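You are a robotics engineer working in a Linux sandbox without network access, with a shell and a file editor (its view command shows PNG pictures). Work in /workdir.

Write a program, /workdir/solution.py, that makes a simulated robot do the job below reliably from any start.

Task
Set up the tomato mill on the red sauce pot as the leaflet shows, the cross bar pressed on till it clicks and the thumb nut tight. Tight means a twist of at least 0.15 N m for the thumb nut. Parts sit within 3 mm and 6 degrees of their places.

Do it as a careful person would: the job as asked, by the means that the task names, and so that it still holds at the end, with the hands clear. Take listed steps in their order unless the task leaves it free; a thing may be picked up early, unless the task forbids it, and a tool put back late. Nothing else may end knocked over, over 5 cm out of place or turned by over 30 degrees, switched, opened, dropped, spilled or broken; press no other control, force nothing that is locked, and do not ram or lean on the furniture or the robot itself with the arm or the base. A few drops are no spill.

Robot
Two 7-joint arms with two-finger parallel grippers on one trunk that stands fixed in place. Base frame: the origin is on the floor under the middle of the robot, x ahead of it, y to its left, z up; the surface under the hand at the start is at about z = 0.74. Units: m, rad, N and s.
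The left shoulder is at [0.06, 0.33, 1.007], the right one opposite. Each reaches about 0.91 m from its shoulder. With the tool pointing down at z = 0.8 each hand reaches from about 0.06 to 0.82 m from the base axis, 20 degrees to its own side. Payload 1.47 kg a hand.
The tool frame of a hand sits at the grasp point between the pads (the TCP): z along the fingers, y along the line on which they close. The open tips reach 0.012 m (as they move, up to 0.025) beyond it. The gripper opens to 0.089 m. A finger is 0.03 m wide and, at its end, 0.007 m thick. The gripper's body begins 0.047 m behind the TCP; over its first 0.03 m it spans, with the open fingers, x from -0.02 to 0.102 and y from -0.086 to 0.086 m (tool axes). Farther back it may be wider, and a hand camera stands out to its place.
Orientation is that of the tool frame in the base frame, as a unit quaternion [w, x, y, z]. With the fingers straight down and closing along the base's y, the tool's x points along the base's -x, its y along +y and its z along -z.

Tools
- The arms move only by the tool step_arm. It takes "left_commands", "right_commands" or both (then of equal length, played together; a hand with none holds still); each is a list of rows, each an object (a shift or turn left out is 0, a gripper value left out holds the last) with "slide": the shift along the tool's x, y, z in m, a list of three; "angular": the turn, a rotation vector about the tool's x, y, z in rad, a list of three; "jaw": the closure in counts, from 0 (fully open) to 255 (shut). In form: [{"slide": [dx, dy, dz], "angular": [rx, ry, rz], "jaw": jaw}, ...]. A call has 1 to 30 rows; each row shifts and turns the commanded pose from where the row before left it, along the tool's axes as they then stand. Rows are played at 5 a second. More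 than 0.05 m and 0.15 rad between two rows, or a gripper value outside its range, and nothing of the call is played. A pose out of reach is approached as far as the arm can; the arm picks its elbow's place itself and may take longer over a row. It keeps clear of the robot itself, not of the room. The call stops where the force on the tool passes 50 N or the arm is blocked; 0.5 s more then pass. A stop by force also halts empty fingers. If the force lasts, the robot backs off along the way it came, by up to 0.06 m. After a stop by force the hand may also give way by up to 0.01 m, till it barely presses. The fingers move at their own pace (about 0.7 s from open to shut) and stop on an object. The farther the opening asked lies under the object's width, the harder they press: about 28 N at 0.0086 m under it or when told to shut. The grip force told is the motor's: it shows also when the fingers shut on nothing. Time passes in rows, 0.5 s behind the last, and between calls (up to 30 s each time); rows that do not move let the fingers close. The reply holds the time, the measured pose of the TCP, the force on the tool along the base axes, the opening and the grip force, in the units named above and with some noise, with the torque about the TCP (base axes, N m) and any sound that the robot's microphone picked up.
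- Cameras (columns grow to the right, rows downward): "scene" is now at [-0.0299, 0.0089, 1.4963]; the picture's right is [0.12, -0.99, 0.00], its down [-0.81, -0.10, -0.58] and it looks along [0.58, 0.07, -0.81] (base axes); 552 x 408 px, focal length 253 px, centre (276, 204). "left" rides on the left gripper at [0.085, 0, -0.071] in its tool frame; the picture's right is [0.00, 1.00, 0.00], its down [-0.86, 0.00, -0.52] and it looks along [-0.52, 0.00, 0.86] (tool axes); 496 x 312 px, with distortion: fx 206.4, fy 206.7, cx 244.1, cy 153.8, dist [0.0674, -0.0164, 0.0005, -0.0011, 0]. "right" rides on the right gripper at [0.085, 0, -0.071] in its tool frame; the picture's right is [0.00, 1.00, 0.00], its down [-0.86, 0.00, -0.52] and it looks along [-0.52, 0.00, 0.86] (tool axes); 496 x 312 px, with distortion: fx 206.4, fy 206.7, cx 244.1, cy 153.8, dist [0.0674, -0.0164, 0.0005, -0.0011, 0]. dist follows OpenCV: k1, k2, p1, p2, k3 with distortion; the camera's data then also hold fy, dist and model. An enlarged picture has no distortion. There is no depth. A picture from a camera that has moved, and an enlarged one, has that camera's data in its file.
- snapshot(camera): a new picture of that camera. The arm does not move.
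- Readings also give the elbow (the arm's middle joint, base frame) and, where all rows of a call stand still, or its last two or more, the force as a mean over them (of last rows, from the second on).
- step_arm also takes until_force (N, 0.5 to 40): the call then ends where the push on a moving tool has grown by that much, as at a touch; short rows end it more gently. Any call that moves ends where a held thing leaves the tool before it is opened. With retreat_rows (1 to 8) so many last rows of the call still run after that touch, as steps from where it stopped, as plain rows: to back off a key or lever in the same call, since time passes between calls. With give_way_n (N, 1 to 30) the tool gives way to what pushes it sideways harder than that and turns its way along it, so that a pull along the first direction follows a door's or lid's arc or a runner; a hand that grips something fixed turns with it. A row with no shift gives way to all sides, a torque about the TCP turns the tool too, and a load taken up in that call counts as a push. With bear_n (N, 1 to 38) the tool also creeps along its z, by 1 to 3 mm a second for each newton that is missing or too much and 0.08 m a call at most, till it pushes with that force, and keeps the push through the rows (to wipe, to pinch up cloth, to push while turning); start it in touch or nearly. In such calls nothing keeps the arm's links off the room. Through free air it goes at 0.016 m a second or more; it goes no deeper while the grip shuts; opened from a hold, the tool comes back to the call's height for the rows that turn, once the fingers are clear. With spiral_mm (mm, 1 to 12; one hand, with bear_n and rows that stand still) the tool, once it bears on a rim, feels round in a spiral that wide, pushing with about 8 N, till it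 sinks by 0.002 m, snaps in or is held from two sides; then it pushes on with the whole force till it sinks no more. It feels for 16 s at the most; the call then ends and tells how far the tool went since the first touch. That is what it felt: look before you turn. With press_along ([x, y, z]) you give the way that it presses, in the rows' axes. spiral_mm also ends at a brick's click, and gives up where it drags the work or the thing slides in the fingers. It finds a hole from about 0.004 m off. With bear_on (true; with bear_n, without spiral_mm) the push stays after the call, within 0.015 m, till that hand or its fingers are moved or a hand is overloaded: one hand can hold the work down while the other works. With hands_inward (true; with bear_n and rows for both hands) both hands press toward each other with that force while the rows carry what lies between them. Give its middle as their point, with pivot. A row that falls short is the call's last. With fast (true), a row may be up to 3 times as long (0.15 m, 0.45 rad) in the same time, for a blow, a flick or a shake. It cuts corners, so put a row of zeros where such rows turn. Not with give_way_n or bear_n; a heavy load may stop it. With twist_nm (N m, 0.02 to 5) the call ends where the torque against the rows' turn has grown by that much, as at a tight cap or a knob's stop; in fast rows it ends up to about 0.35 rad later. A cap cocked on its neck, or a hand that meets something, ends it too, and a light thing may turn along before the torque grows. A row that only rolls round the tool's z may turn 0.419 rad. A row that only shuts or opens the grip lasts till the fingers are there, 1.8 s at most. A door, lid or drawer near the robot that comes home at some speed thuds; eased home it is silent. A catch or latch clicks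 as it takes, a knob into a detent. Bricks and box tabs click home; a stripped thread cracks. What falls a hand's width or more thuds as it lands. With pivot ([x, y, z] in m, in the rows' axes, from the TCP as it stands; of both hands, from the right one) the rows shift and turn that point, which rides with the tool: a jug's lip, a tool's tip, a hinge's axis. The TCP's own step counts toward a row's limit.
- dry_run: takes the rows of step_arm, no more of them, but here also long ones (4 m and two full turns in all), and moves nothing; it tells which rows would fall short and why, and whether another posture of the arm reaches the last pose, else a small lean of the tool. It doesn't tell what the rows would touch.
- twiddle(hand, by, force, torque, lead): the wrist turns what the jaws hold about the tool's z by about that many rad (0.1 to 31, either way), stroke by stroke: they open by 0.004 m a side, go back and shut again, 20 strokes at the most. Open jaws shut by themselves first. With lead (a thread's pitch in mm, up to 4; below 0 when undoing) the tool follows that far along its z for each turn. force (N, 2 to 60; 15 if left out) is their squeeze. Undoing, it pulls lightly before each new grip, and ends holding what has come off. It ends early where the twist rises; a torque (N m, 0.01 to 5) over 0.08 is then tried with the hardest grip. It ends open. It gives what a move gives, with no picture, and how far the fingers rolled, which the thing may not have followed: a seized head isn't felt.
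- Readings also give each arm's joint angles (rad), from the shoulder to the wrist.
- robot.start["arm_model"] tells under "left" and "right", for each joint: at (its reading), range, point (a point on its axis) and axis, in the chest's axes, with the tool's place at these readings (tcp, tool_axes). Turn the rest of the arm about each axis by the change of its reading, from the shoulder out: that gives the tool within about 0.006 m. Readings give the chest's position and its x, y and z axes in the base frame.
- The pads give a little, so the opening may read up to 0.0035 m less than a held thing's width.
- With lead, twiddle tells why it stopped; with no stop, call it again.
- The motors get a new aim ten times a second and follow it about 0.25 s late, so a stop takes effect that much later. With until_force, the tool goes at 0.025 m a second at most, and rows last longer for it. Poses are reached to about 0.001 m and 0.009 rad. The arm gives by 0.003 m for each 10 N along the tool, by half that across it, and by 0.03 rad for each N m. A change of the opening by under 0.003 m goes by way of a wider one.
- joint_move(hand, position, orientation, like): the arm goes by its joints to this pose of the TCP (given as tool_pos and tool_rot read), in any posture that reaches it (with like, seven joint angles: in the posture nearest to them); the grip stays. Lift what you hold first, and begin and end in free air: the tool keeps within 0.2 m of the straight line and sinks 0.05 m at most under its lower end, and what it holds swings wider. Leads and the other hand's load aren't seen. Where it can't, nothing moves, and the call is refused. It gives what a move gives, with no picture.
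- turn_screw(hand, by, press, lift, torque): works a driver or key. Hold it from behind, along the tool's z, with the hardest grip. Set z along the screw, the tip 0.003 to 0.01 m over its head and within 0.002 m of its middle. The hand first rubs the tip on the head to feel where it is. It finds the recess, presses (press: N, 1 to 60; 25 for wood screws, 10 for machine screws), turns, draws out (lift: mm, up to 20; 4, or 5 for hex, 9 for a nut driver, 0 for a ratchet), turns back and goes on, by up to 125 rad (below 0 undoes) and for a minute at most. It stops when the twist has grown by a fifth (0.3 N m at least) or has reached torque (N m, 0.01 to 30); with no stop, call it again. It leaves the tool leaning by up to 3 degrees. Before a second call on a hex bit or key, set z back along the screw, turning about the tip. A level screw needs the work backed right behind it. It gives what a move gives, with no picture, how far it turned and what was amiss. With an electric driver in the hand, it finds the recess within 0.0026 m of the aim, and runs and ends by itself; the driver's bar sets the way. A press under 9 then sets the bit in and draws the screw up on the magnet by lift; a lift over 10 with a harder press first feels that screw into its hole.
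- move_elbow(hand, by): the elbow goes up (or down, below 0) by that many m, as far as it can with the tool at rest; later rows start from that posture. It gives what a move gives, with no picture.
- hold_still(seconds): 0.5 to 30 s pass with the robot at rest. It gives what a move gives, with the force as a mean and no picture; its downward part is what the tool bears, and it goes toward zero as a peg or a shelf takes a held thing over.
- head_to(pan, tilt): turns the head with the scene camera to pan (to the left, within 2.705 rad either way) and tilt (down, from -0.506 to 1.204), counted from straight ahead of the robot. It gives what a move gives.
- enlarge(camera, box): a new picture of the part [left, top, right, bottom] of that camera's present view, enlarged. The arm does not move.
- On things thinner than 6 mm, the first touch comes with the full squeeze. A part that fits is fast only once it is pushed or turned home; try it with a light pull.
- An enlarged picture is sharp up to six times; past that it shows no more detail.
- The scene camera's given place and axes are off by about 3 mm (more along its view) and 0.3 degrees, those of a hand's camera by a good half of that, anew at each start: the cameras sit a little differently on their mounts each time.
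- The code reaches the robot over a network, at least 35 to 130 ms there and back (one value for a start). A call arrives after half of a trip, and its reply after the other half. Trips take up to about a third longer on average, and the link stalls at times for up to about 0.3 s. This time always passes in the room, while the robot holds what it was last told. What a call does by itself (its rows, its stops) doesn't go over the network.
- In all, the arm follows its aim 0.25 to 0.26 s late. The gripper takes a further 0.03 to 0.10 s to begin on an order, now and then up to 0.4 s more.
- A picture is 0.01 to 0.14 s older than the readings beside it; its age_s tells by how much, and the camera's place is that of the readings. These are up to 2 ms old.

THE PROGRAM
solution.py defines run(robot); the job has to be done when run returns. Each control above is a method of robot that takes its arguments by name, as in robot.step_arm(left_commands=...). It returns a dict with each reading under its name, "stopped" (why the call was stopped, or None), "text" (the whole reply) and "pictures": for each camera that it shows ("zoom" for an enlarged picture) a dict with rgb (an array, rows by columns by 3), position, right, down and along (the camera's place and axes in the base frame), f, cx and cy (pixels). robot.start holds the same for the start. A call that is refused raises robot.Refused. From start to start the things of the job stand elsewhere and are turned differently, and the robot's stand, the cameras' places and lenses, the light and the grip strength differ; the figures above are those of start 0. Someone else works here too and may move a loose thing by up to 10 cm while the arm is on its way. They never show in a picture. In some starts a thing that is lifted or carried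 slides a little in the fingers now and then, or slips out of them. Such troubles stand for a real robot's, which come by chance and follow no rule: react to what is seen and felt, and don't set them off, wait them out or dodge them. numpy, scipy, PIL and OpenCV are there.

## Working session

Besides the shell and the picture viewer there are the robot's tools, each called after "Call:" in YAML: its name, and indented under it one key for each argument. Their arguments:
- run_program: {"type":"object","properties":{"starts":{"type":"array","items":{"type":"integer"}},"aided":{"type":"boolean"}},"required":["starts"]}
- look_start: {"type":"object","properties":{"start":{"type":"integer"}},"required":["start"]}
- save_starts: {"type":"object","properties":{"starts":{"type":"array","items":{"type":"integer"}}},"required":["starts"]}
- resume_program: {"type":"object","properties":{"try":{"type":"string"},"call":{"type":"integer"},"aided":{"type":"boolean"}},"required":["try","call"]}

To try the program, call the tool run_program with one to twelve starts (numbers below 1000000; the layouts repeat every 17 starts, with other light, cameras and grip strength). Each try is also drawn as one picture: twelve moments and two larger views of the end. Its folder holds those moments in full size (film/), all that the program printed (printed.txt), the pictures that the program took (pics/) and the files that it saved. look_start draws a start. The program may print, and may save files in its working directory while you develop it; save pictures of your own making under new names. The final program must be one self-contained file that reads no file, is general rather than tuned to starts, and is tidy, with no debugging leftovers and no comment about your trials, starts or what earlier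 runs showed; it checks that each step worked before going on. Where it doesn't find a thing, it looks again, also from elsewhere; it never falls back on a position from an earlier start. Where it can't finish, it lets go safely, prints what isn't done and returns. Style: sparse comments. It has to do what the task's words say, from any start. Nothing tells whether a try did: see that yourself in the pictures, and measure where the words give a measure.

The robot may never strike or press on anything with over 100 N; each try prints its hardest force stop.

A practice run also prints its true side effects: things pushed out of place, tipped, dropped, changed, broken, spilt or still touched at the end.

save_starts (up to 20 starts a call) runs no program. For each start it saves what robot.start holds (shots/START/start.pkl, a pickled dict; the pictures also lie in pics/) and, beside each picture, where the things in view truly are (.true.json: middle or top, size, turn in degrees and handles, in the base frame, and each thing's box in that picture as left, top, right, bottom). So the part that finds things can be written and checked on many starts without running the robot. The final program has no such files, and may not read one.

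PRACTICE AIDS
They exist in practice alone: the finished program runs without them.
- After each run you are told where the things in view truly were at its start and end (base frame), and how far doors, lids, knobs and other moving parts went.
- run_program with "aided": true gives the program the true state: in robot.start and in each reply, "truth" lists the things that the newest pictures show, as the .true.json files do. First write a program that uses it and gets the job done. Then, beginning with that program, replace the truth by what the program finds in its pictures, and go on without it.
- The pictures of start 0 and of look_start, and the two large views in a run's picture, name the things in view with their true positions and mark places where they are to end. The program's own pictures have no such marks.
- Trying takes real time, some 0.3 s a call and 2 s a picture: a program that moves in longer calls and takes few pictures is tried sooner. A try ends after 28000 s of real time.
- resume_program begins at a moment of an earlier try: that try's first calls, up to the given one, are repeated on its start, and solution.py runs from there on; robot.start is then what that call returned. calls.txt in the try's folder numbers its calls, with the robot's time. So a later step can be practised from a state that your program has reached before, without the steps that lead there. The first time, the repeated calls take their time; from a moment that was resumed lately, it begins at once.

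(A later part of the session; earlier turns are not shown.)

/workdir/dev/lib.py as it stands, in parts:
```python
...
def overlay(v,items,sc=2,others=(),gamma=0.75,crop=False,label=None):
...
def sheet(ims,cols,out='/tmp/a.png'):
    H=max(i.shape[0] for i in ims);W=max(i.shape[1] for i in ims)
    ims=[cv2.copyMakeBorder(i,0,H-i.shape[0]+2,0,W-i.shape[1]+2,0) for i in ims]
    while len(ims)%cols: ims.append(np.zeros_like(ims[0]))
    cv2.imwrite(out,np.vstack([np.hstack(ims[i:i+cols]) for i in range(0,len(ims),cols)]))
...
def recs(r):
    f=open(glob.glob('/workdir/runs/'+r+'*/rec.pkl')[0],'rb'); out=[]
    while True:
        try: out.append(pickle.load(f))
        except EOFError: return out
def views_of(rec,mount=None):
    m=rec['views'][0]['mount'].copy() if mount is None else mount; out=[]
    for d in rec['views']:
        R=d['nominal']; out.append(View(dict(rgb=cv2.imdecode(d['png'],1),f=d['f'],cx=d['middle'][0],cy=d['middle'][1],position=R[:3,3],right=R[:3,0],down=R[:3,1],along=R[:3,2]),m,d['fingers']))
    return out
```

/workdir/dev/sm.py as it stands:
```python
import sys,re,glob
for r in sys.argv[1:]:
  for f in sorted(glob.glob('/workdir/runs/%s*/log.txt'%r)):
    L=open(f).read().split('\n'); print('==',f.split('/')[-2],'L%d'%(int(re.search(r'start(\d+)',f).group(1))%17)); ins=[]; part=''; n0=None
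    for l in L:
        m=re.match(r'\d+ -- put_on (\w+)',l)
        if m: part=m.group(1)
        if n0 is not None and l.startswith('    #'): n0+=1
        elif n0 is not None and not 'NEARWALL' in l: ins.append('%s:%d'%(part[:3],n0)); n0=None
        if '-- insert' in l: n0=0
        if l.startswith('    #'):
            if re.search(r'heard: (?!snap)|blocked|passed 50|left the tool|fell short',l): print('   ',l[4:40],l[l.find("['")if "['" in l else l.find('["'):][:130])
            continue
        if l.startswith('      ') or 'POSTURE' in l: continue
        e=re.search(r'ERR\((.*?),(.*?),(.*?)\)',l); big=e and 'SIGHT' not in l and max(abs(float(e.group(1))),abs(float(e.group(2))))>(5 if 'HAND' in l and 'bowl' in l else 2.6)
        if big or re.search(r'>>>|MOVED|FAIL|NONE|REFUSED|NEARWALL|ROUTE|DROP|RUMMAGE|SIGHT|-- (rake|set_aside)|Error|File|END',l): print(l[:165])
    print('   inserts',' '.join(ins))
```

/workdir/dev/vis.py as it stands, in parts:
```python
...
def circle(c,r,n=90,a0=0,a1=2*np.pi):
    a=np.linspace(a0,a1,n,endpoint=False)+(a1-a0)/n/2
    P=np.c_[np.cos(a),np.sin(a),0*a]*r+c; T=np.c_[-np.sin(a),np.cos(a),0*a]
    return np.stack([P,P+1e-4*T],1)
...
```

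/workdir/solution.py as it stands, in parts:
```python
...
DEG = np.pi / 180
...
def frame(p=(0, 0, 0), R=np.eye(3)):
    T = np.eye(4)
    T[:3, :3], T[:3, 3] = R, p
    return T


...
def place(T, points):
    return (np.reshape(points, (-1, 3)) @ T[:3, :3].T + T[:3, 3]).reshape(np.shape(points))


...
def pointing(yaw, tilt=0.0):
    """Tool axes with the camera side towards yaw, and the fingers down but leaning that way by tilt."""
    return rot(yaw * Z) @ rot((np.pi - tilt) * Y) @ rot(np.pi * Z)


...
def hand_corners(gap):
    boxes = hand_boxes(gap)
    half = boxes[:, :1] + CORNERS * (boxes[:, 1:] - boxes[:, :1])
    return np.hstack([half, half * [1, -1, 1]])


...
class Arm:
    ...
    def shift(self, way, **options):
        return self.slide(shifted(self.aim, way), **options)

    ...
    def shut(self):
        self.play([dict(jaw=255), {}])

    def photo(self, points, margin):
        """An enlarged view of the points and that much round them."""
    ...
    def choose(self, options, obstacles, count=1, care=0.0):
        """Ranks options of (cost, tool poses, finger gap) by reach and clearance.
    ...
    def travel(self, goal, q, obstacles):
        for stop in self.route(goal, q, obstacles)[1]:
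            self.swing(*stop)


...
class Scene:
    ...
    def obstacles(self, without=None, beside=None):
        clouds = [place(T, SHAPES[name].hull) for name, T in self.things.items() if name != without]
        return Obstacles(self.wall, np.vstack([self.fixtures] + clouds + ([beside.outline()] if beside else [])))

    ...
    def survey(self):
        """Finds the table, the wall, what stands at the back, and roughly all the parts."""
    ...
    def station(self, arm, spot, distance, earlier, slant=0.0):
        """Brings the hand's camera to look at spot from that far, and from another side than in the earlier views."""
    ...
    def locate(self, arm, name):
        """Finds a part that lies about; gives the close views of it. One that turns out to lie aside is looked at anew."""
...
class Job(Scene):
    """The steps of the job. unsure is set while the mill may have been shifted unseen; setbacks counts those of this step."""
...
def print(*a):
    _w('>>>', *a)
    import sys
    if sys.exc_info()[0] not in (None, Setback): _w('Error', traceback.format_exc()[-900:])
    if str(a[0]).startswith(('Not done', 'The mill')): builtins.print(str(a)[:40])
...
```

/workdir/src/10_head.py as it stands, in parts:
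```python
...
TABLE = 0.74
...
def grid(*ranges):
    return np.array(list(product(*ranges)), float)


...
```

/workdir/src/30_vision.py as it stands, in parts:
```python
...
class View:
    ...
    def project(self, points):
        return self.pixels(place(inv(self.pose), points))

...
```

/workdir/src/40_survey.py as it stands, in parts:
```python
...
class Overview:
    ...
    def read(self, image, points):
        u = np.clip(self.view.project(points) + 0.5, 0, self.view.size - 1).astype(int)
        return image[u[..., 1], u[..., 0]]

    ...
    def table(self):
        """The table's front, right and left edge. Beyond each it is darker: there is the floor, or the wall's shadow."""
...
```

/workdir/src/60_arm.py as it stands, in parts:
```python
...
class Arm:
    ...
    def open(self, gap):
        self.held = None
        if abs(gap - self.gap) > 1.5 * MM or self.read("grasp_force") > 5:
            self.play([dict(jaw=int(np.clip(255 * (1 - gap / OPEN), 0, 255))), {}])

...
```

Call:
run_program:
  starts: [252,253,254,255,256,257,258,259,260,261,262,263]
  aided: true

```text
start 252: the program ran to its end; ended at 784 s after 429 calls; force stops 0; side effects: none; picture: runs/041_start252/film.png
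truly, at the start (base frame, m): sauce pot middle [0.548, 0.092, 0.79], turned 0.0 degrees; mill bowl middle [0.525, 0.388, 0.788], turned 72.0 degrees; sieve disc middle [0.392, -0.121, 0.751], turned 72.0 degrees; mill paddle middle [0.685, -0.115, 0.812], turned -2.0 degrees; coil spring middle [0.494, -0.165, 0.757], turned -54.0 degrees; mill crank middle [0.513, -0.272, 0.765], turned -10.0 degrees; cross bar middle [0.575, -0.398, 0.744], turned -164.0 degrees; thumb nut middle [0.829, -0.189, 0.75], turned -72.0 degrees; drying board middle [0.641, -0.191, 0.754], turned -90.0 degrees
truly, at the end (base frame, m): sauce pot middle [0.548, 0.092, 0.79], turned 0.0 degrees; mill bowl middle [0.497, 0.091, 0.852], turned 90.0 degrees; sieve disc middle [0.551, 0.091, 0.819], turned 150.0 degrees; mill paddle middle [0.551, 0.091, 0.871], turned 131.0 degrees; coil spring middle [0.55, 0.091, 0.871], turned 108.0 degrees; mill crank middle [0.52, 0.12, 0.93], turned 136.0 degrees; cross bar middle [0.55, 0.091, 0.892], turned -90.0 degrees; thumb nut middle [0.55, 0.092, 0.928], turned -11.0 degrees
('The mill is set up.',)

start 253: the program ran to its end; ended at 768 s after 432 calls; force stops 0; side effects: none; picture: runs/041_start253/film.png
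truly, at the start (base frame, m): sauce pot middle [0.635, 0.008, 0.79], turned 4.0 degrees; mill bowl middle [0.495, 0.297, 0.788], turned -5.0 degrees; sieve disc middle [0.397, -0.293, 0.751], turned 75.0 degrees; mill paddle middle [0.716, -0.175, 0.801], turned 93.0 degrees; coil spring middle [0.665, -0.266, 0.769], turned -134.0 degrees; mill crank middle [0.372, -0.04, 0.765], turned -173.0 degrees; cross bar middle [0.64, -0.426, 0.744], turned -10.0 degrees; thumb nut middle [0.518, -0.525, 0.75], turned 156.0 degrees; drying board middle [0.63, -0.245, 0.754], turned -88.0 degrees
truly, at the end (base frame, m): sauce pot middle [0.635, 0.008, 0.79], turned 4.0 degrees; mill bowl middle [0.582, 0.004, 0.852], turned 94.0 degrees; sieve disc middle [0.636, 0.006, 0.819], turned 111.0 degrees; mill paddle middle [0.635, 0.007, 0.872], turned 118.0 degrees; coil spring middle [0.635, 0.008, 0.871], turned -146.0 degrees; mill crank middle [0.611, 0.042, 0.93], turned 125.0 degrees; cross bar middle [0.635, 0.007, 0.892], turned 94.0 degrees; thumb nut middle [0.634, 0.008, 0.928], turned 137.0 degrees
('The mill is set up.',)

start 254: the program ran to its end; ended at 943 s after 521 calls; force stops 0; side effects: none; picture: runs/041_start254/film.png
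truly, at the start (base frame, m): sauce pot middle [0.533, 0.078, 0.79], turned -4.0 degrees; mill bowl middle [0.533, 0.378, 0.788], turned -72.0 degrees; sieve disc middle [0.438, -0.149, 0.751], turned 51.0 degrees; mill paddle middle [0.714, -0.351, 0.801], turned -6.0 degrees; coil spring middle [0.495, -0.42, 0.765], turned 32.0 degrees; mill crank middle [0.411, -0.292, 0.765], turned -136.0 degrees; cross bar middle [0.436, -0.408, 0.744], turned -14.0 degrees; thumb nut middle [0.639, -0.481, 0.75], turned 21.0 degrees
truly, at the end (base frame, m): sauce pot middle [0.533, 0.078, 0.79], turned -4.0 degrees; mill bowl middle [0.481, 0.08, 0.852], turned 86.0 degrees; sieve disc middle [0.534, 0.075, 0.819], turned -26.0 degrees; mill paddle middle [0.533, 0.077, 0.872], turned -138.0 degrees; coil spring middle [0.532, 0.077, 0.871], turned -81.0 degrees; mill crank middle [0.501, 0.106, 0.93], turned 138.0 degrees; cross bar middle [0.533, 0.077, 0.892], turned 86.0 degrees; thumb nut middle [0.532, 0.078, 0.928], turned -157.0 degrees
('The mill is set up.',)

start 255: the program ran to its end; ended at 782 s after 408 calls; force stops 0; side effects: none; picture: runs/041_start255/film.png
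truly, at the start (base frame, m): sauce pot middle [0.592, 0.064, 0.79], turned -6.0 degrees; mill bowl middle [0.451, 0.381, 0.788], turned 61.0 degrees; sieve disc middle [0.363, -0.13, 0.751], turned 104.0 degrees; mill paddle middle [0.557, -0.391, 0.8], turned 154.0 degrees; coil spring middle [0.693, -0.247, 0.757], turned 87.0 degrees; mill crank middle [0.332, -0.242, 0.765], turned -6.0 degrees; cross bar middle [0.402, -0.346, 0.744], turned 26.0 degrees; thumb nut middle [0.551, -0.226, 0.75], turned 13.0 degrees; drying board middle [0.635, -0.185, 0.754], turned -90.0 degrees
truly, at the end (base frame, m): sauce pot middle [0.592, 0.064, 0.79], turned -6.0 degrees; mill bowl middle [0.541, 0.068, 0.852], turned 84.0 degrees; sieve disc middle [0.593, 0.062, 0.819], turned 100.0 degrees; mill paddle middle [0.593, 0.063, 0.872], turned -49.0 degrees; coil spring middle [0.592, 0.063, 0.871], turned 173.0 degrees; mill crank middle [0.561, 0.091, 0.93], turned 137.0 degrees; cross bar middle [0.593, 0.062, 0.892], turned 84.0 degrees; thumb nut middle [0.591, 0.064, 0.928], turned -8.0 degrees
('The mill is set up.',)

start 256: the program ran to its end; ended at 853 s after 473 calls; force stops 0; side effects: none; picture: runs/041_start256/film.png
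truly, at the start (base frame, m): sauce pot middle [0.664, 0.075, 0.79], turned -1.0 degrees; mill bowl middle [0.619, 0.381, 0.788], turned -3.0 degrees; sieve disc middle [0.422, -0.063, 0.751], turned 69.0 degrees; mill paddle middle [0.573, -0.414, 0.8], turned -94.0 degrees; coil spring middle [0.758, -0.272, 0.769], turned -109.0 degrees; mill crank middle [0.643, -0.192, 0.765], turned -1.0 degrees; cross bar middle [0.578, -0.361, 0.744], turned -26.0 degrees; thumb nut middle [0.629, -0.101, 0.75], turned -59.0 degrees
truly, at the end (base frame, m): sauce pot middle [0.602, 0.043, 0.79], turned -2.0 degrees; mill bowl middle [0.55, 0.043, 0.852], turned 88.0 degrees; sieve disc middle [0.603, 0.041, 0.819], turned 91.0 degrees; mill paddle middle [0.602, 0.042, 0.871], turned 131.0 degrees; coil spring middle [0.602, 0.043, 0.871], turned 73.0 degrees; mill crank middle [0.571, 0.071, 0.93], turned 137.0 degrees; cross bar middle [0.602, 0.042, 0.892], turned -92.0 degrees; thumb nut middle [0.601, 0.043, 0.928], turned -44.0 degrees
('The mill is set up.',)

start 257: the program ran to its end; ended at 821 s after 447 calls; force stops 0; side effects: none; picture: runs/041_start257/film.png
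truly, at the start (base frame, m): sauce pot middle [0.61, 0.08, 0.79], turned 0.0 degrees; mill bowl middle [0.629, 0.387, 0.788], turned -48.0 degrees; sieve disc middle [0.551, -0.104, 0.751], turned 21.0 degrees; mill paddle middle [0.654, -0.38, 0.8], turned -128.0 degrees; coil spring middle [0.781, -0.213, 0.757], turned -88.0 degrees; mill crank middle [0.5, -0.256, 0.765], turned 111.0 degrees; cross bar middle [0.49, -0.361, 0.744], turned 0.0 degrees; thumb nut middle [0.585, -0.257, 0.75], turned 55.0 degrees; drying board middle [0.685, -0.185, 0.754], turned -90.0 degrees
truly, at the end (base frame, m): sauce pot middle [0.579, 0.07, 0.79], turned 0.0 degrees; mill bowl middle [0.528, 0.069, 0.852], turned 90.0 degrees; sieve disc middle [0.58, 0.068, 0.819], turned 24.0 degrees; mill paddle middle [0.58, 0.069, 0.872], turned -79.0 degrees; coil spring middle [0.58, 0.069, 0.871], turned -114.0 degrees; mill crank middle [0.567, 0.11, 0.93], turned 108.0 degrees; cross bar middle [0.58, 0.069, 0.892], turned 90.0 degrees; thumb nut middle [0.579, 0.071, 0.928], turned -15.0 degrees
('The mill is set up.',)

start 258: the program ran to its end; ended at 862 s after 460 calls; force stops 0; side effects: none; picture: runs/041_start258/film.png
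truly, at the start (base frame, m): sauce pot middle [0.616, 0.065, 0.79], turned -3.0 degrees; mill bowl middle [0.673, 0.363, 0.788], turned -55.0 degrees; sieve disc middle [0.528, -0.174, 0.751], turned 13.0 degrees; mill paddle middle [0.648, -0.401, 0.8], turned -93.0 degrees; coil spring middle [0.73, -0.092, 0.757], turned 43.0 degrees; mill crank middle [0.424, -0.035, 0.765], turned 85.0 degrees; cross bar middle [0.632, -0.466, 0.744], turned -16.0 degrees; thumb nut middle [0.782, -0.338, 0.75], turned -44.0 degrees; drying board middle [0.678, -0.233, 0.754], turned -88.0 degrees
truly, at the end (base frame, m): sauce pot middle [0.598, 0.056, 0.79], turned -3.0 degrees; mill bowl middle [0.547, 0.057, 0.852], turned 88.0 degrees; sieve disc middle [0.6, 0.055, 0.819], turned 30.0 degrees; mill paddle middle [0.599, 0.056, 0.872], turned 40.0 degrees; coil spring middle [0.599, 0.056, 0.871], turned 93.0 degrees; mill crank middle [0.568, 0.085, 0.93], turned 136.0 degrees; cross bar middle [0.599, 0.055, 0.892], turned 88.0 degrees; thumb nut middle [0.597, 0.056, 0.928], turned -38.0 degrees
('The mill is set up.',)

start 259: the program ran to its end; ended at 860 s after 479 calls; force stops 0; side effects: none; picture: runs/041_start259/film.png
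truly, at the start (base frame, m): sauce pot middle [0.579, 0.031, 0.79], turned 1.0 degrees; mill bowl middle [0.474, 0.351, 0.788], turned 25.0 degrees; sieve disc middle [0.442, -0.164, 0.751], turned -44.0 degrees; mill paddle middle [0.582, -0.494, 0.801], turned 22.0 degrees; coil spring middle [0.726, -0.334, 0.757], turned -17.0 degrees; mill crank middle [0.464, -0.32, 0.765], turned 56.0 degrees; cross bar middle [0.527, -0.424, 0.744], turned -14.0 degrees; thumb nut middle [0.36, -0.021, 0.75], turned -124.0 degrees; drying board middle [0.635, -0.235, 0.754], turned -90.0 degrees; tomato mill leaflet middle [0.886, -0.072, 0.873], turned -92.0 degrees
truly, at the end (base frame, m): sauce pot middle [0.579, 0.031, 0.79], turned 1.0 degrees; mill bowl middle [0.528, 0.03, 0.852], turned 90.0 degrees; sieve disc middle [0.581, 0.029, 0.819], turned -40.0 degrees; mill paddle middle [0.58, 0.03, 0.871], turned 128.0 degrees; coil spring middle [0.58, 0.03, 0.871], turned 58.0 degrees; mill crank middle [0.551, 0.06, 0.93], turned 135.0 degrees; cross bar middle [0.581, 0.029, 0.892], turned 90.0 degrees; thumb nut middle [0.579, 0.031, 0.928], turned 144.0 degrees
('The mill is set up.',)

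start 260: the program ran to its end; ended at 826 s after 456 calls; force stops 0; side effects: none; picture: runs/041_start260/film.png
truly, at the start (base frame, m): sauce pot middle [0.63, 0.08, 0.79], turned -7.0 degrees; mill bowl middle [0.503, 0.406, 0.788], turned 28.0 degrees; sieve disc middle [0.421, -0.124, 0.751], turned 177.0 degrees; mill paddle middle [0.598, -0.362, 0.801], turned -143.0 degrees; coil spring middle [0.603, -0.064, 0.757], turned -97.0 degrees; mill crank middle [0.565, -0.135, 0.765], turned 155.0 degrees; cross bar middle [0.568, -0.406, 0.744], turned -33.0 degrees; thumb nut middle [0.465, -0.229, 0.75], turned -76.0 degrees; drying board middle [0.685, -0.185, 0.754], turned -90.0 degrees
truly, at the end (base frame, m): sauce pot middle [0.579, 0.077, 0.79], turned -8.0 degrees; mill bowl middle [0.528, 0.085, 0.852], turned 81.0 degrees; sieve disc middle [0.581, 0.077, 0.819], turned -165.0 degrees; mill paddle middle [0.58, 0.077, 0.871], turned -136.0 degrees; coil spring middle [0.579, 0.078, 0.871], turned -142.0 degrees; mill crank middle [0.547, 0.104, 0.93], turned 140.0 degrees; cross bar middle [0.58, 0.077, 0.892], turned -99.0 degrees; thumb nut middle [0.579, 0.078, 0.928], turned 142.0 degrees
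('The mill is set up.',)

start 261: the program ran to its end; ended at 492 s after 323 calls; force stops 0; side effects: none; picture: runs/041_start261/film.png
truly, at the start (base frame, m): sauce pot middle [0.554, -0.029, 0.79], turned -1.0 degrees; mill bowl middle [0.503, 0.296, 0.788], turned -123.0 degrees; sieve disc middle [0.489, -0.217, 0.751], turned -33.0 degrees; mill paddle middle [0.625, -0.427, 0.8], turned -166.0 degrees; coil spring middle [0.676, -0.145, 0.757], turned 6.0 degrees; mill crank middle [0.476, -0.414, 0.765], turned -113.0 degrees; cross bar middle [0.537, -0.542, 0.744], turned 179.0 degrees; thumb nut middle [0.286, -0.394, 0.75], turned 163.0 degrees; drying board middle [0.649, -0.289, 0.754], turned -96.0 degrees
truly, at the end (base frame, m): sauce pot middle [0.554, -0.029, 0.79], turned -1.0 degrees; mill bowl middle [0.5, -0.028, 0.852], turned 89.0 degrees; sieve disc middle [0.553, -0.028, 0.819], turned 2.0 degrees; mill paddle middle [0.552, -0.028, 0.871], turned -117.0 degrees; coil spring middle [0.552, -0.028, 0.871], turned 77.0 degrees; mill crank middle [0.476, -0.414, 0.765], turned -113.0 degrees; cross bar middle [0.537, -0.542, 0.744], turned 179.0 degrees; thumb nut middle [0.286, -0.394, 0.75], turned 163.0 degrees
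('Not done: fit the bar, fit the crank,

start 262: the program ran to its end; ended at 1039 s after 702 calls; force stops 0; side effects: none; picture: runs/041_start262/film.png
truly, at the start (base frame, m): sauce pot middle [0.571, 0.041, 0.79], turned -4.0 degrees; mill bowl middle [0.661, 0.352, 0.788], turned -50.0 degrees; sieve disc middle [0.367, -0.194, 0.751], turned 66.0 degrees; mill paddle middle [0.344, -0.374, 0.801], turned -60.0 degrees; coil spring middle [0.528, -0.086, 0.757], turned -158.0 degrees; mill crank middle [0.697, -0.436, 0.765], turned 138.0 degrees; cross bar middle [0.487, -0.386, 0.744], turned 10.0 degrees; thumb nut middle [0.805, -0.043, 0.75], turned -124.0 degrees
truly, at the end (base frame, m): sauce pot middle [0.571, 0.041, 0.79], turned -4.0 degrees; mill bowl middle [0.518, 0.043, 0.852], turned 85.0 degrees; sieve disc middle [0.571, 0.039, 0.819], turned 133.0 degrees; mill paddle middle [0.57, 0.04, 0.872], turned -64.0 degrees; coil spring middle [0.57, 0.04, 0.871], turned -159.0 degrees; mill crank middle [0.547, 0.075, 0.93], turned 123.0 degrees; cross bar middle [0.571, 0.039, 0.892], turned 85.0 degrees; thumb nut middle [0.569, 0.041, 0.928], turned 126.0 degrees
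('The mill is set up.',)

start 263: the program ran to its end; ended at 808 s after 454 calls; force stops 0; side effects: none; picture: runs/041_start263/film.png
truly, at the start (base frame, m): sauce pot middle [0.56, 0.08, 0.79], turned 0.0 degrees; mill bowl middle [0.568, 0.362, 0.788], turned 107.0 degrees; sieve disc middle [0.321, -0.035, 0.751], turned 87.0 degrees; mill paddle middle [0.714, -0.102, 0.8], turned -87.0 degrees; coil spring middle [0.585, -0.319, 0.748], turned 6.0 degrees; mill crank middle [0.376, -0.43, 0.765], turned 156.0 degrees; cross bar middle [0.527, -0.352, 0.744], turned 1.0 degrees; thumb nut middle [0.331, -0.206, 0.75], turned -146.0 degrees; drying board middle [0.619, -0.192, 0.754], turned -95.0 degrees
truly, at the end (base frame, m): sauce pot middle [0.56, 0.08, 0.79], turned 0.0 degrees; mill bowl middle [0.509, 0.078, 0.852], turned 90.0 degrees; sieve disc middle [0.562, 0.079, 0.819], turned 31.0 degrees; mill paddle middle [0.562, 0.079, 0.871], turned -135.0 degrees; coil spring middle [0.562, 0.079, 0.871], turned 54.0 degrees; mill crank middle [0.529, 0.105, 0.93], turned 140.0 degrees; cross bar middle [0.561, 0.078, 0.892], turned 90.0 degrees; thumb nut middle [0.561, 0.079, 0.928], turned 52.0 degrees
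('The mill is set up.',)
```

```bash
cd /workdir; python3 dev/sm.py 041 | grep -v -E 'NONE|looking further|END cpu|is set up' | cut -c1-150 | head -70; grep -v -E '^    #' runs/041_start261/log.txt | sed -n '1,14p;/install bar/,$p' | cut -c1-170 | head -60
```

```text
== 041_start252 L14
326 -- set_aside call 226
   inserts bow:14 dis:11 pad:17 spr:39 bar:21 cra:19 nut:13
== 041_start253 L15
374 -- set_aside call 279
472 BASE#56 bowl MOVED [0.69] (633.7,8.9,804.2) y-173.0 l0.3 ERR(1.0,-0.9,0.2) dy3.0 tilt0 gap 25.2
   inserts bow:14 dis:11 pad:17 spr:40 bar:23 cra:19 nut:14
== 041_start254 L16
    #339 joint_move r t475.9 p[562.1, 8. ['stopped (right hand): the held thing left the tool; the commanded pose is now the measured one']
476 >>> setback: the nut slipped out of the hand
501 MATCH#56 nut FAIL [0.15 0.07] (644.9,-502.5,752.9) y8.0 l89.8 ERR(10.2,-116.0,0.0) dy0.0 tilt180 cpu1 
506 SIGHT#57 nut ['(623.5,-391.0,740.0) y-0.8 l0.0ERR(-12.5,5.0,0.0) dy0.0 tilt180', '(626.7,-392.6,759.2) y-2.6 l179.3ERR(-9.3,3.3,0.0) dy0.0 tilt180
516 MATCH#58 nut FAIL [0.62 0.21] (635.9,-396.3,740.0) y-2.9 l0.0 ERR(-0.1,-0.3,0.0) dy0.0 tilt180 cpu1 
541 -- set_aside call 382
589 REFUSED joint_move it found no way there; nothing moved
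   inserts bow:13 dis:11 pad:17 spr:39 bar:45 cra:19 nut:13
== 041_start255 L0
   inserts bow:13 dis:10 pad:17 spr:39 bar:22 cra:19 nut:13
== 041_start256 L1
366 -- set_aside call 247
   inserts bow:14 dis:11 pad:17 spr:40 bar:46 cra:19 nut:14
== 041_start257 L2
379 -- set_aside call 242
   inserts bow:14 dis:11 pad:17 spr:39 bar:22 cra:20 nut:19
== 041_start258 L3
372 -- set_aside call 239
   inserts bow:14 dis:11 pad:17 spr:41 bar:30 cra:19 nut:30
== 041_start259 L4
331 -- set_aside call 222
   inserts bow:13 dis:11 pad:16 spr:39 bar:22 cra:20 nut:41
== 041_start260 L5
357 -- set_aside call 240
   inserts bow:14 dis:11 pad:16 spr:38 bar:34 cra:20 nut:14
== 041_start261 L6
76 ROUTE#5 cpu12 cost 2 stops 3 held bowl from (502.8,245.6,842.4) y-151.6 l155.1 to (473.0,16.7,941.4) y61.2 l152.7
211 GRASP#20 paddle the paddle has been moved [0.78 0.79 0.05] (624.3,-427.5,739.6) y-166.6 l0.3 ERR(48.4,33.2,-0.5) dy0.4 tilt0 gap 23.8
211 >>> setback: the paddle has been moved
219 MATCH#21 paddle FAIL [0.13 0.09] (621.8,-453.6,751.7) y-49.0 l12.4 ERR(44.2,20.2,9.1) dy118.0 tilt0 cpu2 
225 SIGHT#22 paddle ['(578.9,-455.7,740.0) y-165.9 l0.7ERR(2.1,5.2,-0.2) dy1.1 tilt0'] cpu11
369 -- rake bar call 241
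369 >>> setback: the bar lies where the hand cannot get at it
378 SIGHT#40 bar ['(539.4,-536.6,740.0) y-0.7 l0.0ERR(2.4,5.4,-0.0) dy0.3 tilt0', '(537.6,-537.5,752.2) y178.1 l93.0ERR(0.8,8.5,-3.3) dy-0.9 tilt0'] c
390 -- rake bar call 257
390 >>> setback: the bar lies where the hand cannot get at it
399 SIGHT#42 bar ['(539.4,-536.6,740.0) y-0.7 l0.0ERR(2.4,5.4,-0.0) dy0.3 tilt0', '(537.6,-537.5,752.2) y178.2 l93.0ERR(0.8,8.5,-3.2) dy-0.8 tilt0'] c
411 -- rake bar call 273
411 >>> setback: the bar lies where the hand cannot get at it
422 SIGHT#44 bar ['(539.4,-536.6,740.0) y-0.7 l0.0ERR(2.4,5.4,-0.0) dy0.3 tilt0', '(537.7,-537.5,752.2) y178.2 l93.0ERR(0.8,8.5,-3.2) dy-0.8 tilt0'] c
435 -- rake bar call 289
435 >>> setback: the bar lies where the hand cannot get at it
445 SIGHT#46 bar ['(539.4,-536.6,740.0) y-0.7 l0.0ERR(2.4,5.4,-0.0) dy0.3 tilt0', '(537.7,-537.5,752.2) y178.2 l93.0ERR(0.8,8.4,-3.2) dy-0.8 tilt0'] c
458 -- rake bar call 305
458 >>> setback: the bar lies where the hand cannot get at it
469 SIGHT#48 bar ['(539.4,-536.6,740.0) y-0.7 l0.0ERR(2.4,5.4,-0.0) dy0.3 tilt0', '(537.6,-537.5,752.2) y178.2 l92.9ERR(0.8,8.5,-3.2) dy-0.8 tilt0'] c
481 -- rake bar call 321
481 >>> setback: the bar lies where the hand cannot get at it
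492 >>> Not done: fit the bar, fit the crank, fit the nut, tighten the nut, centre the mill
   inserts bow:14 dis:11 pad:17 spr:39
== 041_start262 L7
149 >>> setback: the hand did not get hold of the disc
158 MATCH#12 disc FAIL [0.14 0.12] (388.4,-216.2,740.0) y4.1 l0.0 ERR(-21.6,36.8,-0.0) dy0.0 tilt0 cpu0 
162 SIGHT#13 disc ['(411.0,-249.8,740.0) y-4.9 l0.0ERR(1.0,3.2,-0.0) dy0.0 tilt0'] cpu1
424 -- set_aside call 303
458 BASE#51 bowl MOVED [0.73] (569.0,39.9,803.8) y176.4 l0.5 ERR(-1.6,0.8,-0.4) dy0.4 tilt0 gap 22.2
630 >>> setback: the crank does not go into its place
631 -- set_aside call 539
   inserts bow:14 dis:10 pad:17 spr:41 bar:23 cra:63 cra:141 cra:20 nut:13
== 041_start263 L8
417 -- set_aside call 303
   inserts bow:13 dis:11 pad:17 spr:40 bar:46 cra:19 nut:14
LAYOUT 261 [] /workdir/runs/041_start261 1 1
9 SURVEY [ 0.18  -0.573  0.55 ] cpu17 
      pot (558.0,-24.5,740.0) y179.1 l0.0 ERR(4.0,4.6,-0.0) dy0.1 tilt0 
      bowl (464.5,331.6,740.0) y-33.3 l0.2 ERR(5.0,7.2,0.1) dy-0.3 tilt0 
      board (652.1,-284.8,740.0) y-96.1 l0.0  
      disc (492.3,-212.6,740.0) y-1.9 l0.0 ERR(3.3,4.4,-0.0) dy0.0 tilt0 
      paddle (627.5,-422.5,740.0) y-165.9 l0.6 ERR(1.8,4.4,-0.2) dy0.1 tilt0 
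      bar (539.4,-536.6,740.0) y-0.7 l0.0 ERR(2.4,5.4,-0.0) dy0.3 tilt0 
      crank (494.2,-372.0,740.0) y-112.6 l0.0 ERR(2.2,4.3,-0.0) dy0.4 tilt0 
      nut (287.7,-388.6,740.0) y5.0 l0.0 ERR(1.7,5.4,0.0) dy0.0 tilt0 
      spring (680.8,-140.8,740.0) y0.2 l0.0 ERR(4.9,4.2,-0.2) dy0.0 tilt0
9 -- install bowl call 13
39 MATCH#0 bowl ok [0.9  0.81 0.86 0.57] (459.2,326.1,739.9) y-33.6 l0.0 ERR(-0.2,1.8,0.1) dy-0.6 tilt0 cpu7 [ 0.5 -0.6 -2.6  1.7  1.7  1. ]
39 -- bring_pot call 21
359 -- install bar call 237
359 POSTURE [-0.15 -0.01  0.    2.47 -1.21  0.6   1.91] [0.236, -0.016, -0.38, 2.473, -1.211, 0.614, 1.909]
369 MATCH#39 bar ok [0.9  0.84] (537.2,-542.1,739.8) y-0.8 l0.0 ERR(0.2,-0.1,-0.3) dy0.2 tilt0 cpu1 
369 HOLDS bar False 0 cpu0
369 HOLDS bar True 0 cpu1
369 HOLDS bar True 0 cpu1
369 -- rake bar call 241
369 >>> setback: the bar lies where the hand cannot get at it
369 -- back_off call 241
376 -- back_off call 242
376 -- install bar call 242
378 SIGHT#40 bar ['(539.4,-536.6,740.0) y-0.7 l0.0ERR(2.4,5.4,-0.0) dy0.3 tilt0', '(537.6,-537.5,752.2) y178.1 l93.0ERR(0.8,8.5,-3.3) dy-0.9 tilt0'] cpu2
390 MATCH#41 bar ok [0.94 0.87] (537.2,-542.1,739.9) y-0.8 l0.0 ERR(0.2,-0.1,-0.2) dy0.2 tilt0 cpu1 
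390 HOLDS bar False 0 cpu0
390 HOLDS bar True 0 cpu1
390 HOLDS bar True 0 cpu1
390 -- rake bar call 257
390 >>> setback: the bar lies where the hand cannot get at it
390 -- back_off call 257
397 -- back_off call 258
397 -- install bar call 258
399 SIGHT#42 bar ['(539.4,-536.6,740.0) y-0.7 l0.0ERR(2.4,5.4,-0.0) dy0.3 tilt0', '(537.6,-537.5,752.2) y178.2 l93.0ERR(0.8,8.5,-3.2) dy-0.8 tilt0'] cpu2
411 MATCH#43 bar ok [0.93 0.88] (537.1,-542.2,739.9) y-0.8 l0.0 ERR(0.1,-0.2,-0.1) dy0.2 tilt0 cpu2 
411 HOLDS bar False 0 cpu0
411 HOLDS bar True 0 cpu1
411 HOLDS bar True 0 cpu1
411 -- rake bar call 273
411 >>> setback: the bar lies where the hand cannot get at it
411 -- back_off call 273
420 -- back_off call 274
420 -- install bar call 274
422 SIGHT#44 bar ['(539.4,-536.6,740.0) y-0.7 l0.0ERR(2.4,5.4,-0.0) dy0.3 tilt0', '(537.7,-537.5,752.2) y178.2 l93.0ERR(0.8,8.5,-3.2) dy-0.8 tilt0'] cpu2
435 MATCH#45 bar ok [0.95 0.89] (537.3,-542.1,739.9) y-0.9 l0.0 ERR(0.3,-0.1,-0.1) dy0.1 tilt0 cpu2 
435 HOLDS bar False 0 cpu0
435 HOLDS bar True 0 cpu1
435 HOLDS bar True 0 cpu1
435 -- rake bar call 289
435 >>> setback: the bar lies where the hand cannot get at it
435 -- back_off call 289
443 -- back_off call 290
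443 -- install bar call 290
445 SIGHT#46 bar ['(539.4,-536.6,740.0) y-0.7 l0.0ERR(2.4,5.4,-0.0) dy0.3 tilt0', '(537.7,-537.5,752.2) y178.2 l93.0ERR(0.8,8.4,-3.2) dy-0.8 tilt0'] cpu2
458 MATCH#47 bar ok [0.92 0.88] (537.1,-541.9,739.9) y-0.8 l0.0 ERR(0.1,0.1,-0.1) dy0.2 tilt0 cpu2 
458 HOLDS bar False 0 cpu0
458 HOLDS bar True 0 cpu1
458 HOLDS bar True 0 cpu1
```

```bash
cd /workdir; for d in runs/03[4-9]_start* runs/04*_start*; do k=${d##*start}; if [ $((k%17)) = 6 ] && [ -f $d/log.txt ]; then echo $d $(grep SURVEY $d/log.txt | head -1) ; grep -E "PLAN bar|HOLDS bar|MATCH#[0-9]+ bar|NEARWALL" $d/log.txt | grep -v NONE | head -5 | cut -c1-150; fi; done; grep -h SURVEY runs/040*/log.txt runs/041*/log.txt | cut -c1-40 | paste - - - ; grep -n "def table" -A32 src/40_survey.py
```

```text
runs/037_start210 10 SURVEY [ 0.178 -0.578 0.54 ] cpu17
413 MATCH#50 bar ok [0.76 0.66] (538.8,-541.3,739.8) y-0.7 l0.0 ERR(1.8,0.7,-0.2) dy0.3 tilt0 cpu0 
413 HOLDS bar False 0 cpu0
413 HOLDS bar True 0 cpu0
413 HOLDS bar True 0 cpu0
413 PLAN bar makeshift tilt 15 pitch 15 yaw -1 gap 38 q [-0.38  0.15  0.    2.36  0.24  0.4  -0.58] cpu0
runs/038_start227 9 SURVEY [ 0.185 -0.579 0.54 ] cpu23
326 MATCH#34 bar ok [0.89 0.81] (538.0,-542.1,739.9) y-0.7 l0.0 ERR(1.1,-0.1,-0.2) dy0.3 tilt0 cpu1 
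326 HOLDS bar False 0 cpu0
326 HOLDS bar True 0 cpu0
326 HOLDS bar True 0 cpu0
326 PLAN bar makeshift tilt 15 pitch 15 yaw -1 gap 38 q [-0.38  0.15  0.    2.36  0.24  0.4  -0.58] cpu0
runs/040_start244 9 SURVEY [ 0.187 -0.594 0.537] cpu17
364 MATCH#40 bar ok [0.67 0.88] (537.4,-542.2,739.9) y-0.8 l0.0 ERR(0.4,-0.2,-0.2) dy0.2 tilt0 cpu1 
373 MATCH#41 bar ok [0.91 0.9 ] (537.7,-542.1,740.0) y-0.7 l0.0 ERR(0.7,-0.1,-0.0) dy0.3 tilt0 cpu1 
373 HOLDS bar False 0 cpu0
373 HOLDS bar True 0 cpu0
373 HOLDS bar True 0 cpu0
runs/041_start261 9 SURVEY [ 0.18 -0.573 0.55 ] cpu17
369 MATCH#39 bar ok [0.9  0.84] (537.2,-542.1,739.8) y-0.8 l0.0 ERR(0.2,-0.1,-0.3) dy0.2 tilt0 cpu1 
369 HOLDS bar False 0 cpu0
369 HOLDS bar True 0 cpu1
369 HOLDS bar True 0 cpu1
390 MATCH#41 bar ok [0.94 0.87] (537.2,-542.1,739.9) y-0.8 l0.0 ERR(0.2,-0.1,-0.2) dy0.2 tilt0 cpu1 
8 SURVEY [ 0.235 -0.482  0.652] cpu17 	8 SURVEY [ 0.225 -0.524  0.59 ] cpu18 	8 SURVEY [ 0.177 -0.526  0.586] cpu15 
8 SURVEY [ 0.231 -0.475  0.644] cpu17 	9 SURVEY [ 0.187 -0.594  0.537] cpu17 	7 SURVEY [ 0.234 -0.53   0.595] cpu16 
9 SURVEY [ 0.177 -0.467  0.641] cpu15 	10 SURVEY [ 0.28  -0.679  0.446] cpu15 	9 SURVEY [ 0.177 -0.581  0.535] cpu16 
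10 SURVEY [ 0.233 -0.527  0.594] cpu16 	8 SURVEY [ 0.278 -0.48   0.641] cpu17 	9 SURVEY [ 0.182 -0.582  0.536] cpu15 
8 SURVEY [ 0.184 -0.486  0.645] cpu16 	7 SURVEY [ 0.186 -0.587  0.538] cpu15 	9 SURVEY [ 0.172 -0.523  0.587] cpu16 
9 SURVEY [ 0.181 -0.481  0.646] cpu16 	8 SURVEY [ 0.276 -0.471  0.655] cpu16 	8 SURVEY [ 0.233 -0.477  0.639] cpu16 
7 SURVEY [ 0.227 -0.524  0.593] cpu15 	9 SURVEY [ 0.176 -0.525  0.593] cpu18 	7 SURVEY [ 0.225 -0.479  0.641] cpu15 
9 SURVEY [ 0.18  -0.573  0.55 ] cpu17 	7 SURVEY [ 0.229 -0.522  0.592] cpu16 	8 SURVEY [ 0.178 -0.474  0.645] cpu16 
110:    def table(self):
111-        """The table's front, right and left edge. Beyond each it is darker: there is the floor, or the wall's shadow."""
112-        def edge(start, way, length, span, least):
113-            steps = np.arange(0, length, MM)[:, None] * way + start
114-            profile = np.median(self.read(self.light, steps[:, None] + np.linspace(0, 1, 120)[:, None] * span), axis=1).clip(-0.8)
115-            rise = profile[10:] - profile[:-10]
116-            return steps[rise.argmax() + 5] if rise.max() > least else steps[0]
117-
118-        return (edge([0.15, -0.4, TABLE], X, 0.2, 0.8 * Y, 0.5)[0], edge([0.32, -0.85, TABLE], Y, 0.45, 0.58 * X, 0.15)[1],
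119-                edge([0.32, 0.85, TABLE], -Y, 0.55, 0.4 * X, 0.3)[1])
120-
121-    def leaflet(self):
122-        """The corners of the leaflet, which leans back from its lower edge."""
123-        mask = cv2.morphologyEx(self.white.astype(np.uint8), cv2.MORPH_OPEN, np.ones((7, 7), np.uint8))
124-        mask = cv2.morphologyEx(mask, cv2.MORPH_CLOSE, np.ones((9, 9), np.uint8))
125-        count, labels, stats, middles = cv2.connectedComponentsWithStats(mask)
126-        area = stats[:, cv2.CC_STAT_AREA] * (self.view.on_level(middles, TABLE)[:, 0] > 0.75) * (np.arange(count) > 0)
127-        if area.max() < 3000:
128-            return None
129-        points = self.view.on_level(np.argwhere(labels == area.argmax())[:, ::-1], TABLE)
130-        left, right = (points[(points @ [-1, side, 0]).argmax()] for side in (0.7, -0.7))
131-        along = unit(left - right)
132-        left, right, up = left + 0.008 * along, right - 0.008 * along, 0.193 * np.cross(along, Z) + 0.265 * Z
133-        return np.array([left, right, right + up, left + up]) - 0.006 * X
134-
135-    def cans(self, table):
136-        """Columns of points that fill the room of the red-labelled cans at the back."""
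137-        red = cv2.erode((self.colours[..., RED] * self.free > 0.9).astype(np.uint8), np.ones((3, 3), np.uint8))
138-        points = self.view.on_level(np.argwhere(red)[:, ::-1], TABLE)
139-        points = np.unique(points[(points[:, 0] > 0.7) & (points[:, 1] > 0.1) & (points[:, 1] < table[2])].round(2), axis=0)
140-        return points[:, None] + np.arange(0, 0.14, 0.02)[:, None] * Z
141-
142-    def tint(self, name, T, shifts):
```

```bash
cd /workdir; export OMP_NUM_THREADS=1; rm -f /tmp/a.png; cat > /tmp/v.py <<'E'
exec(open('/workdir/dev/lib.py').read())
R=recs('041_start261')
ims=[]
for i in (39,41):
    r=R[i]; V=views_of(r)
    for v in V:
        im=overlay(v,[],1.2)
        for y,c in ((-0.573,(0,255,0)),(-0.586,(0,0,255))):
            u=(v.project(grid(np.arange(0.3,0.8,0.01),[y],[TABLE]))+.5)*1.2-.5
            for x in u.round().astype(int): cv2.circle(im,tuple(x),1,c,-1)
        ims.append(im)
sheet(ims,2)
E
python3 /tmp/v.py
```

```text
(no output)
```

View /tmp/a.png

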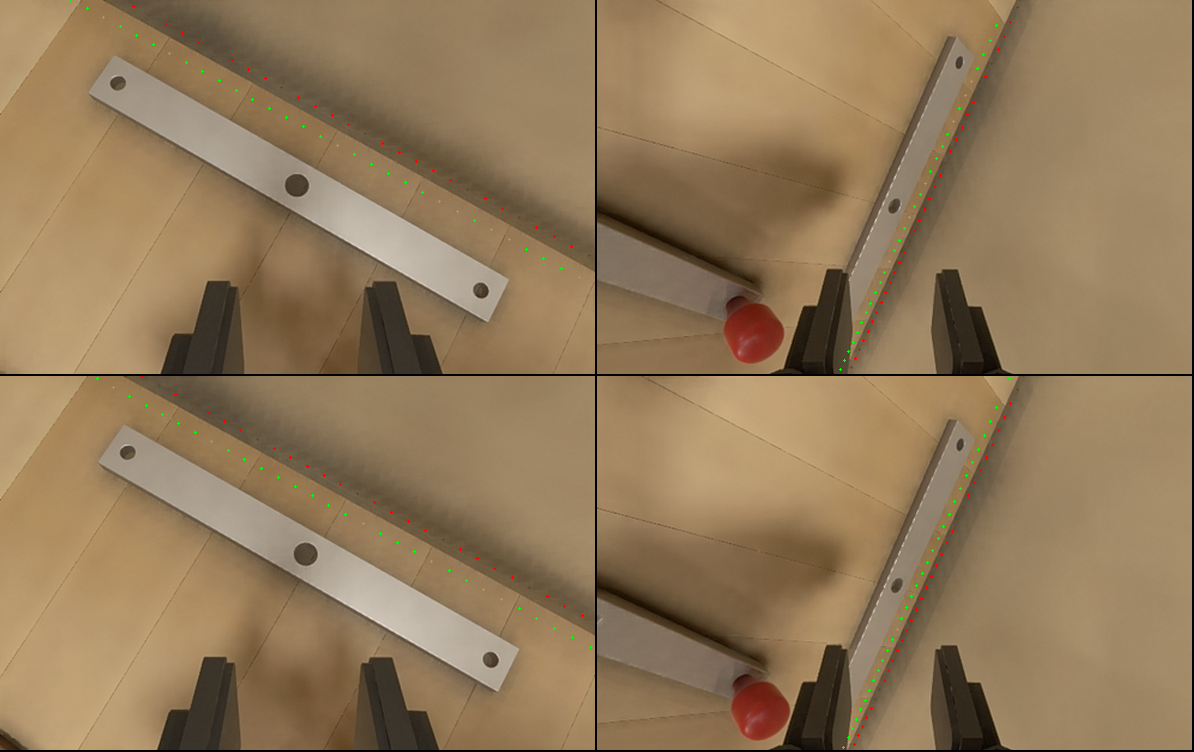

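```bash
cd /workdir; sed -n 75,109p src/40_survey.py; cat src/*.py > solution.py; cat >> solution.py <<'E'


def run(robot):
    import pickle
    j = Job(robot); j.survey(); arm = j.right
    def vd(v): return dict(png=cv2.imencode('.png', v.rgb)[1], f=v.f, middle=v.middle, nominal=v.nominal, mount=v.mount.copy(), fingers=v.fingers)
    V = [arm.photo(grid((0.28, 0.45), [j.table[1]], [TABLE]), 0.03)]
    j.locate(arm, "bowl") if False else None
    spot = np.array([0.5, j.table[1], TABLE])
    j.station(arm, spot, 0.36, [])
    V.append(arm.photo(spot + np.outer([-0.25, 0.25], X), 0.03))
    pickle.dump(dict(views=[vd(v) for v in V], table=j.table), open('rec.pkl', 'wb'))
    arm.shut(); out = []
    for x in (0.45, 0.6):
        P = frame([x, j.wall + 0.06, 0.95], pointing(-np.pi / 2, 70 * DEG))
        c = arm.choose([(0, [P], 0)], j.obstacles())
        if not c: continue
        arm.travel(P, c[0][2], j.obstacles())
        arm.shift(-0.08 * Y, step=0.002, until_force=2)
        out.append((round(place(arm.pose, hand_corners(0))[..., 1].min(), 4), arm.read('wrist_force').tolist()))
        arm.shift(0.05 * Y)
    print('edge %.3f' % j.table[1], [(float(a), b[1]) for a, b in out])
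E
```

```text
    """A wide view of the table, in which the things are looked for by colour and outline."""

    # A spot on each thing that shows its colour from every side (mm).
    SPOTS = dict(pot=((115, 0, 72), RED), bowl=((165, 0, 70), BLACK), board=((15, 0, 12), BROWN), disc=((0, 0, 3), METAL),
                 paddle=((0, 0, 20), METAL), bar=((20, 0, 8), METAL), crank=((80, 0, 37), RED), nut=((0, 0, 12), BLACK),
                 spring=((0, 0, 16), COILS))

    def __init__(self, view):
        self.view = view
        log = np.log(cv2.GaussianBlur(view.rgb.astype(np.float32), (0, 0), 1) + 4)
        wood = grid(np.linspace(0.3, 0.8, 40), np.linspace(-0.45, 0.45, 40), [TABLE])
        u = view.project(wood)
        log -= np.median(self.read(log, wood[(u > 0).all(1) & (u < view.size).all(1)]), axis=0)
        self.light, redness, warmth = log.mean(2), log[..., 0] - log[..., 1], log[..., 0] - log[..., 2]
        grey = np.log(view.rgb.astype(np.float32).mean(2) + 50)
        busy = cv2.blur(np.abs(grey - cv2.GaussianBlur(grey, (0, 0), 1.5)), (5, 5))
        busy = cv2.morphologyEx(busy, cv2.MORPH_OPEN, disk(4))
        self.white = (self.light > 0.05) & (warmth < -0.2)
        self.colours = np.stack([ramp(warmth, -0.07, -0.2) * ramp(self.light, -1.5, -1.1), ramp(redness, 0.35, 0.6),
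                                 ramp(self.light, -0.5, -0.95) * ramp(redness, 0.2, 0.1),
                                 ramp(redness, 0.05, 0.15) * ramp(redness, 0.7, 0.5) * ramp(self.light, -0.3, -0.5),
                                 ramp(busy, 0.015, 0.06) * ramp(redness, 0.2, 0.08)], -1)
        self.free = cv2.erode(view.rgb.any(2).astype(np.uint8), disk(2))

    def read(self, image, points):
        u = np.clip(self.view.project(points) + 0.5, 0, self.view.size - 1).astype(int)
        return image[u[..., 1], u[..., 0]]

    def claim(self, polygons):
        """Keeps what is seen there from being taken for something else."""
        mask = np.zeros_like(self.free)
        for corners in np.clip(self.view.project(polygons), -9999, 9999).round().astype(np.int32):
            cv2.fillConvexPoly(mask, cv2.convexHull(corners), 1)
        self.free[cv2.dilate(mask, np.ones((5, 5), np.uint8)) > 0] = 0
```

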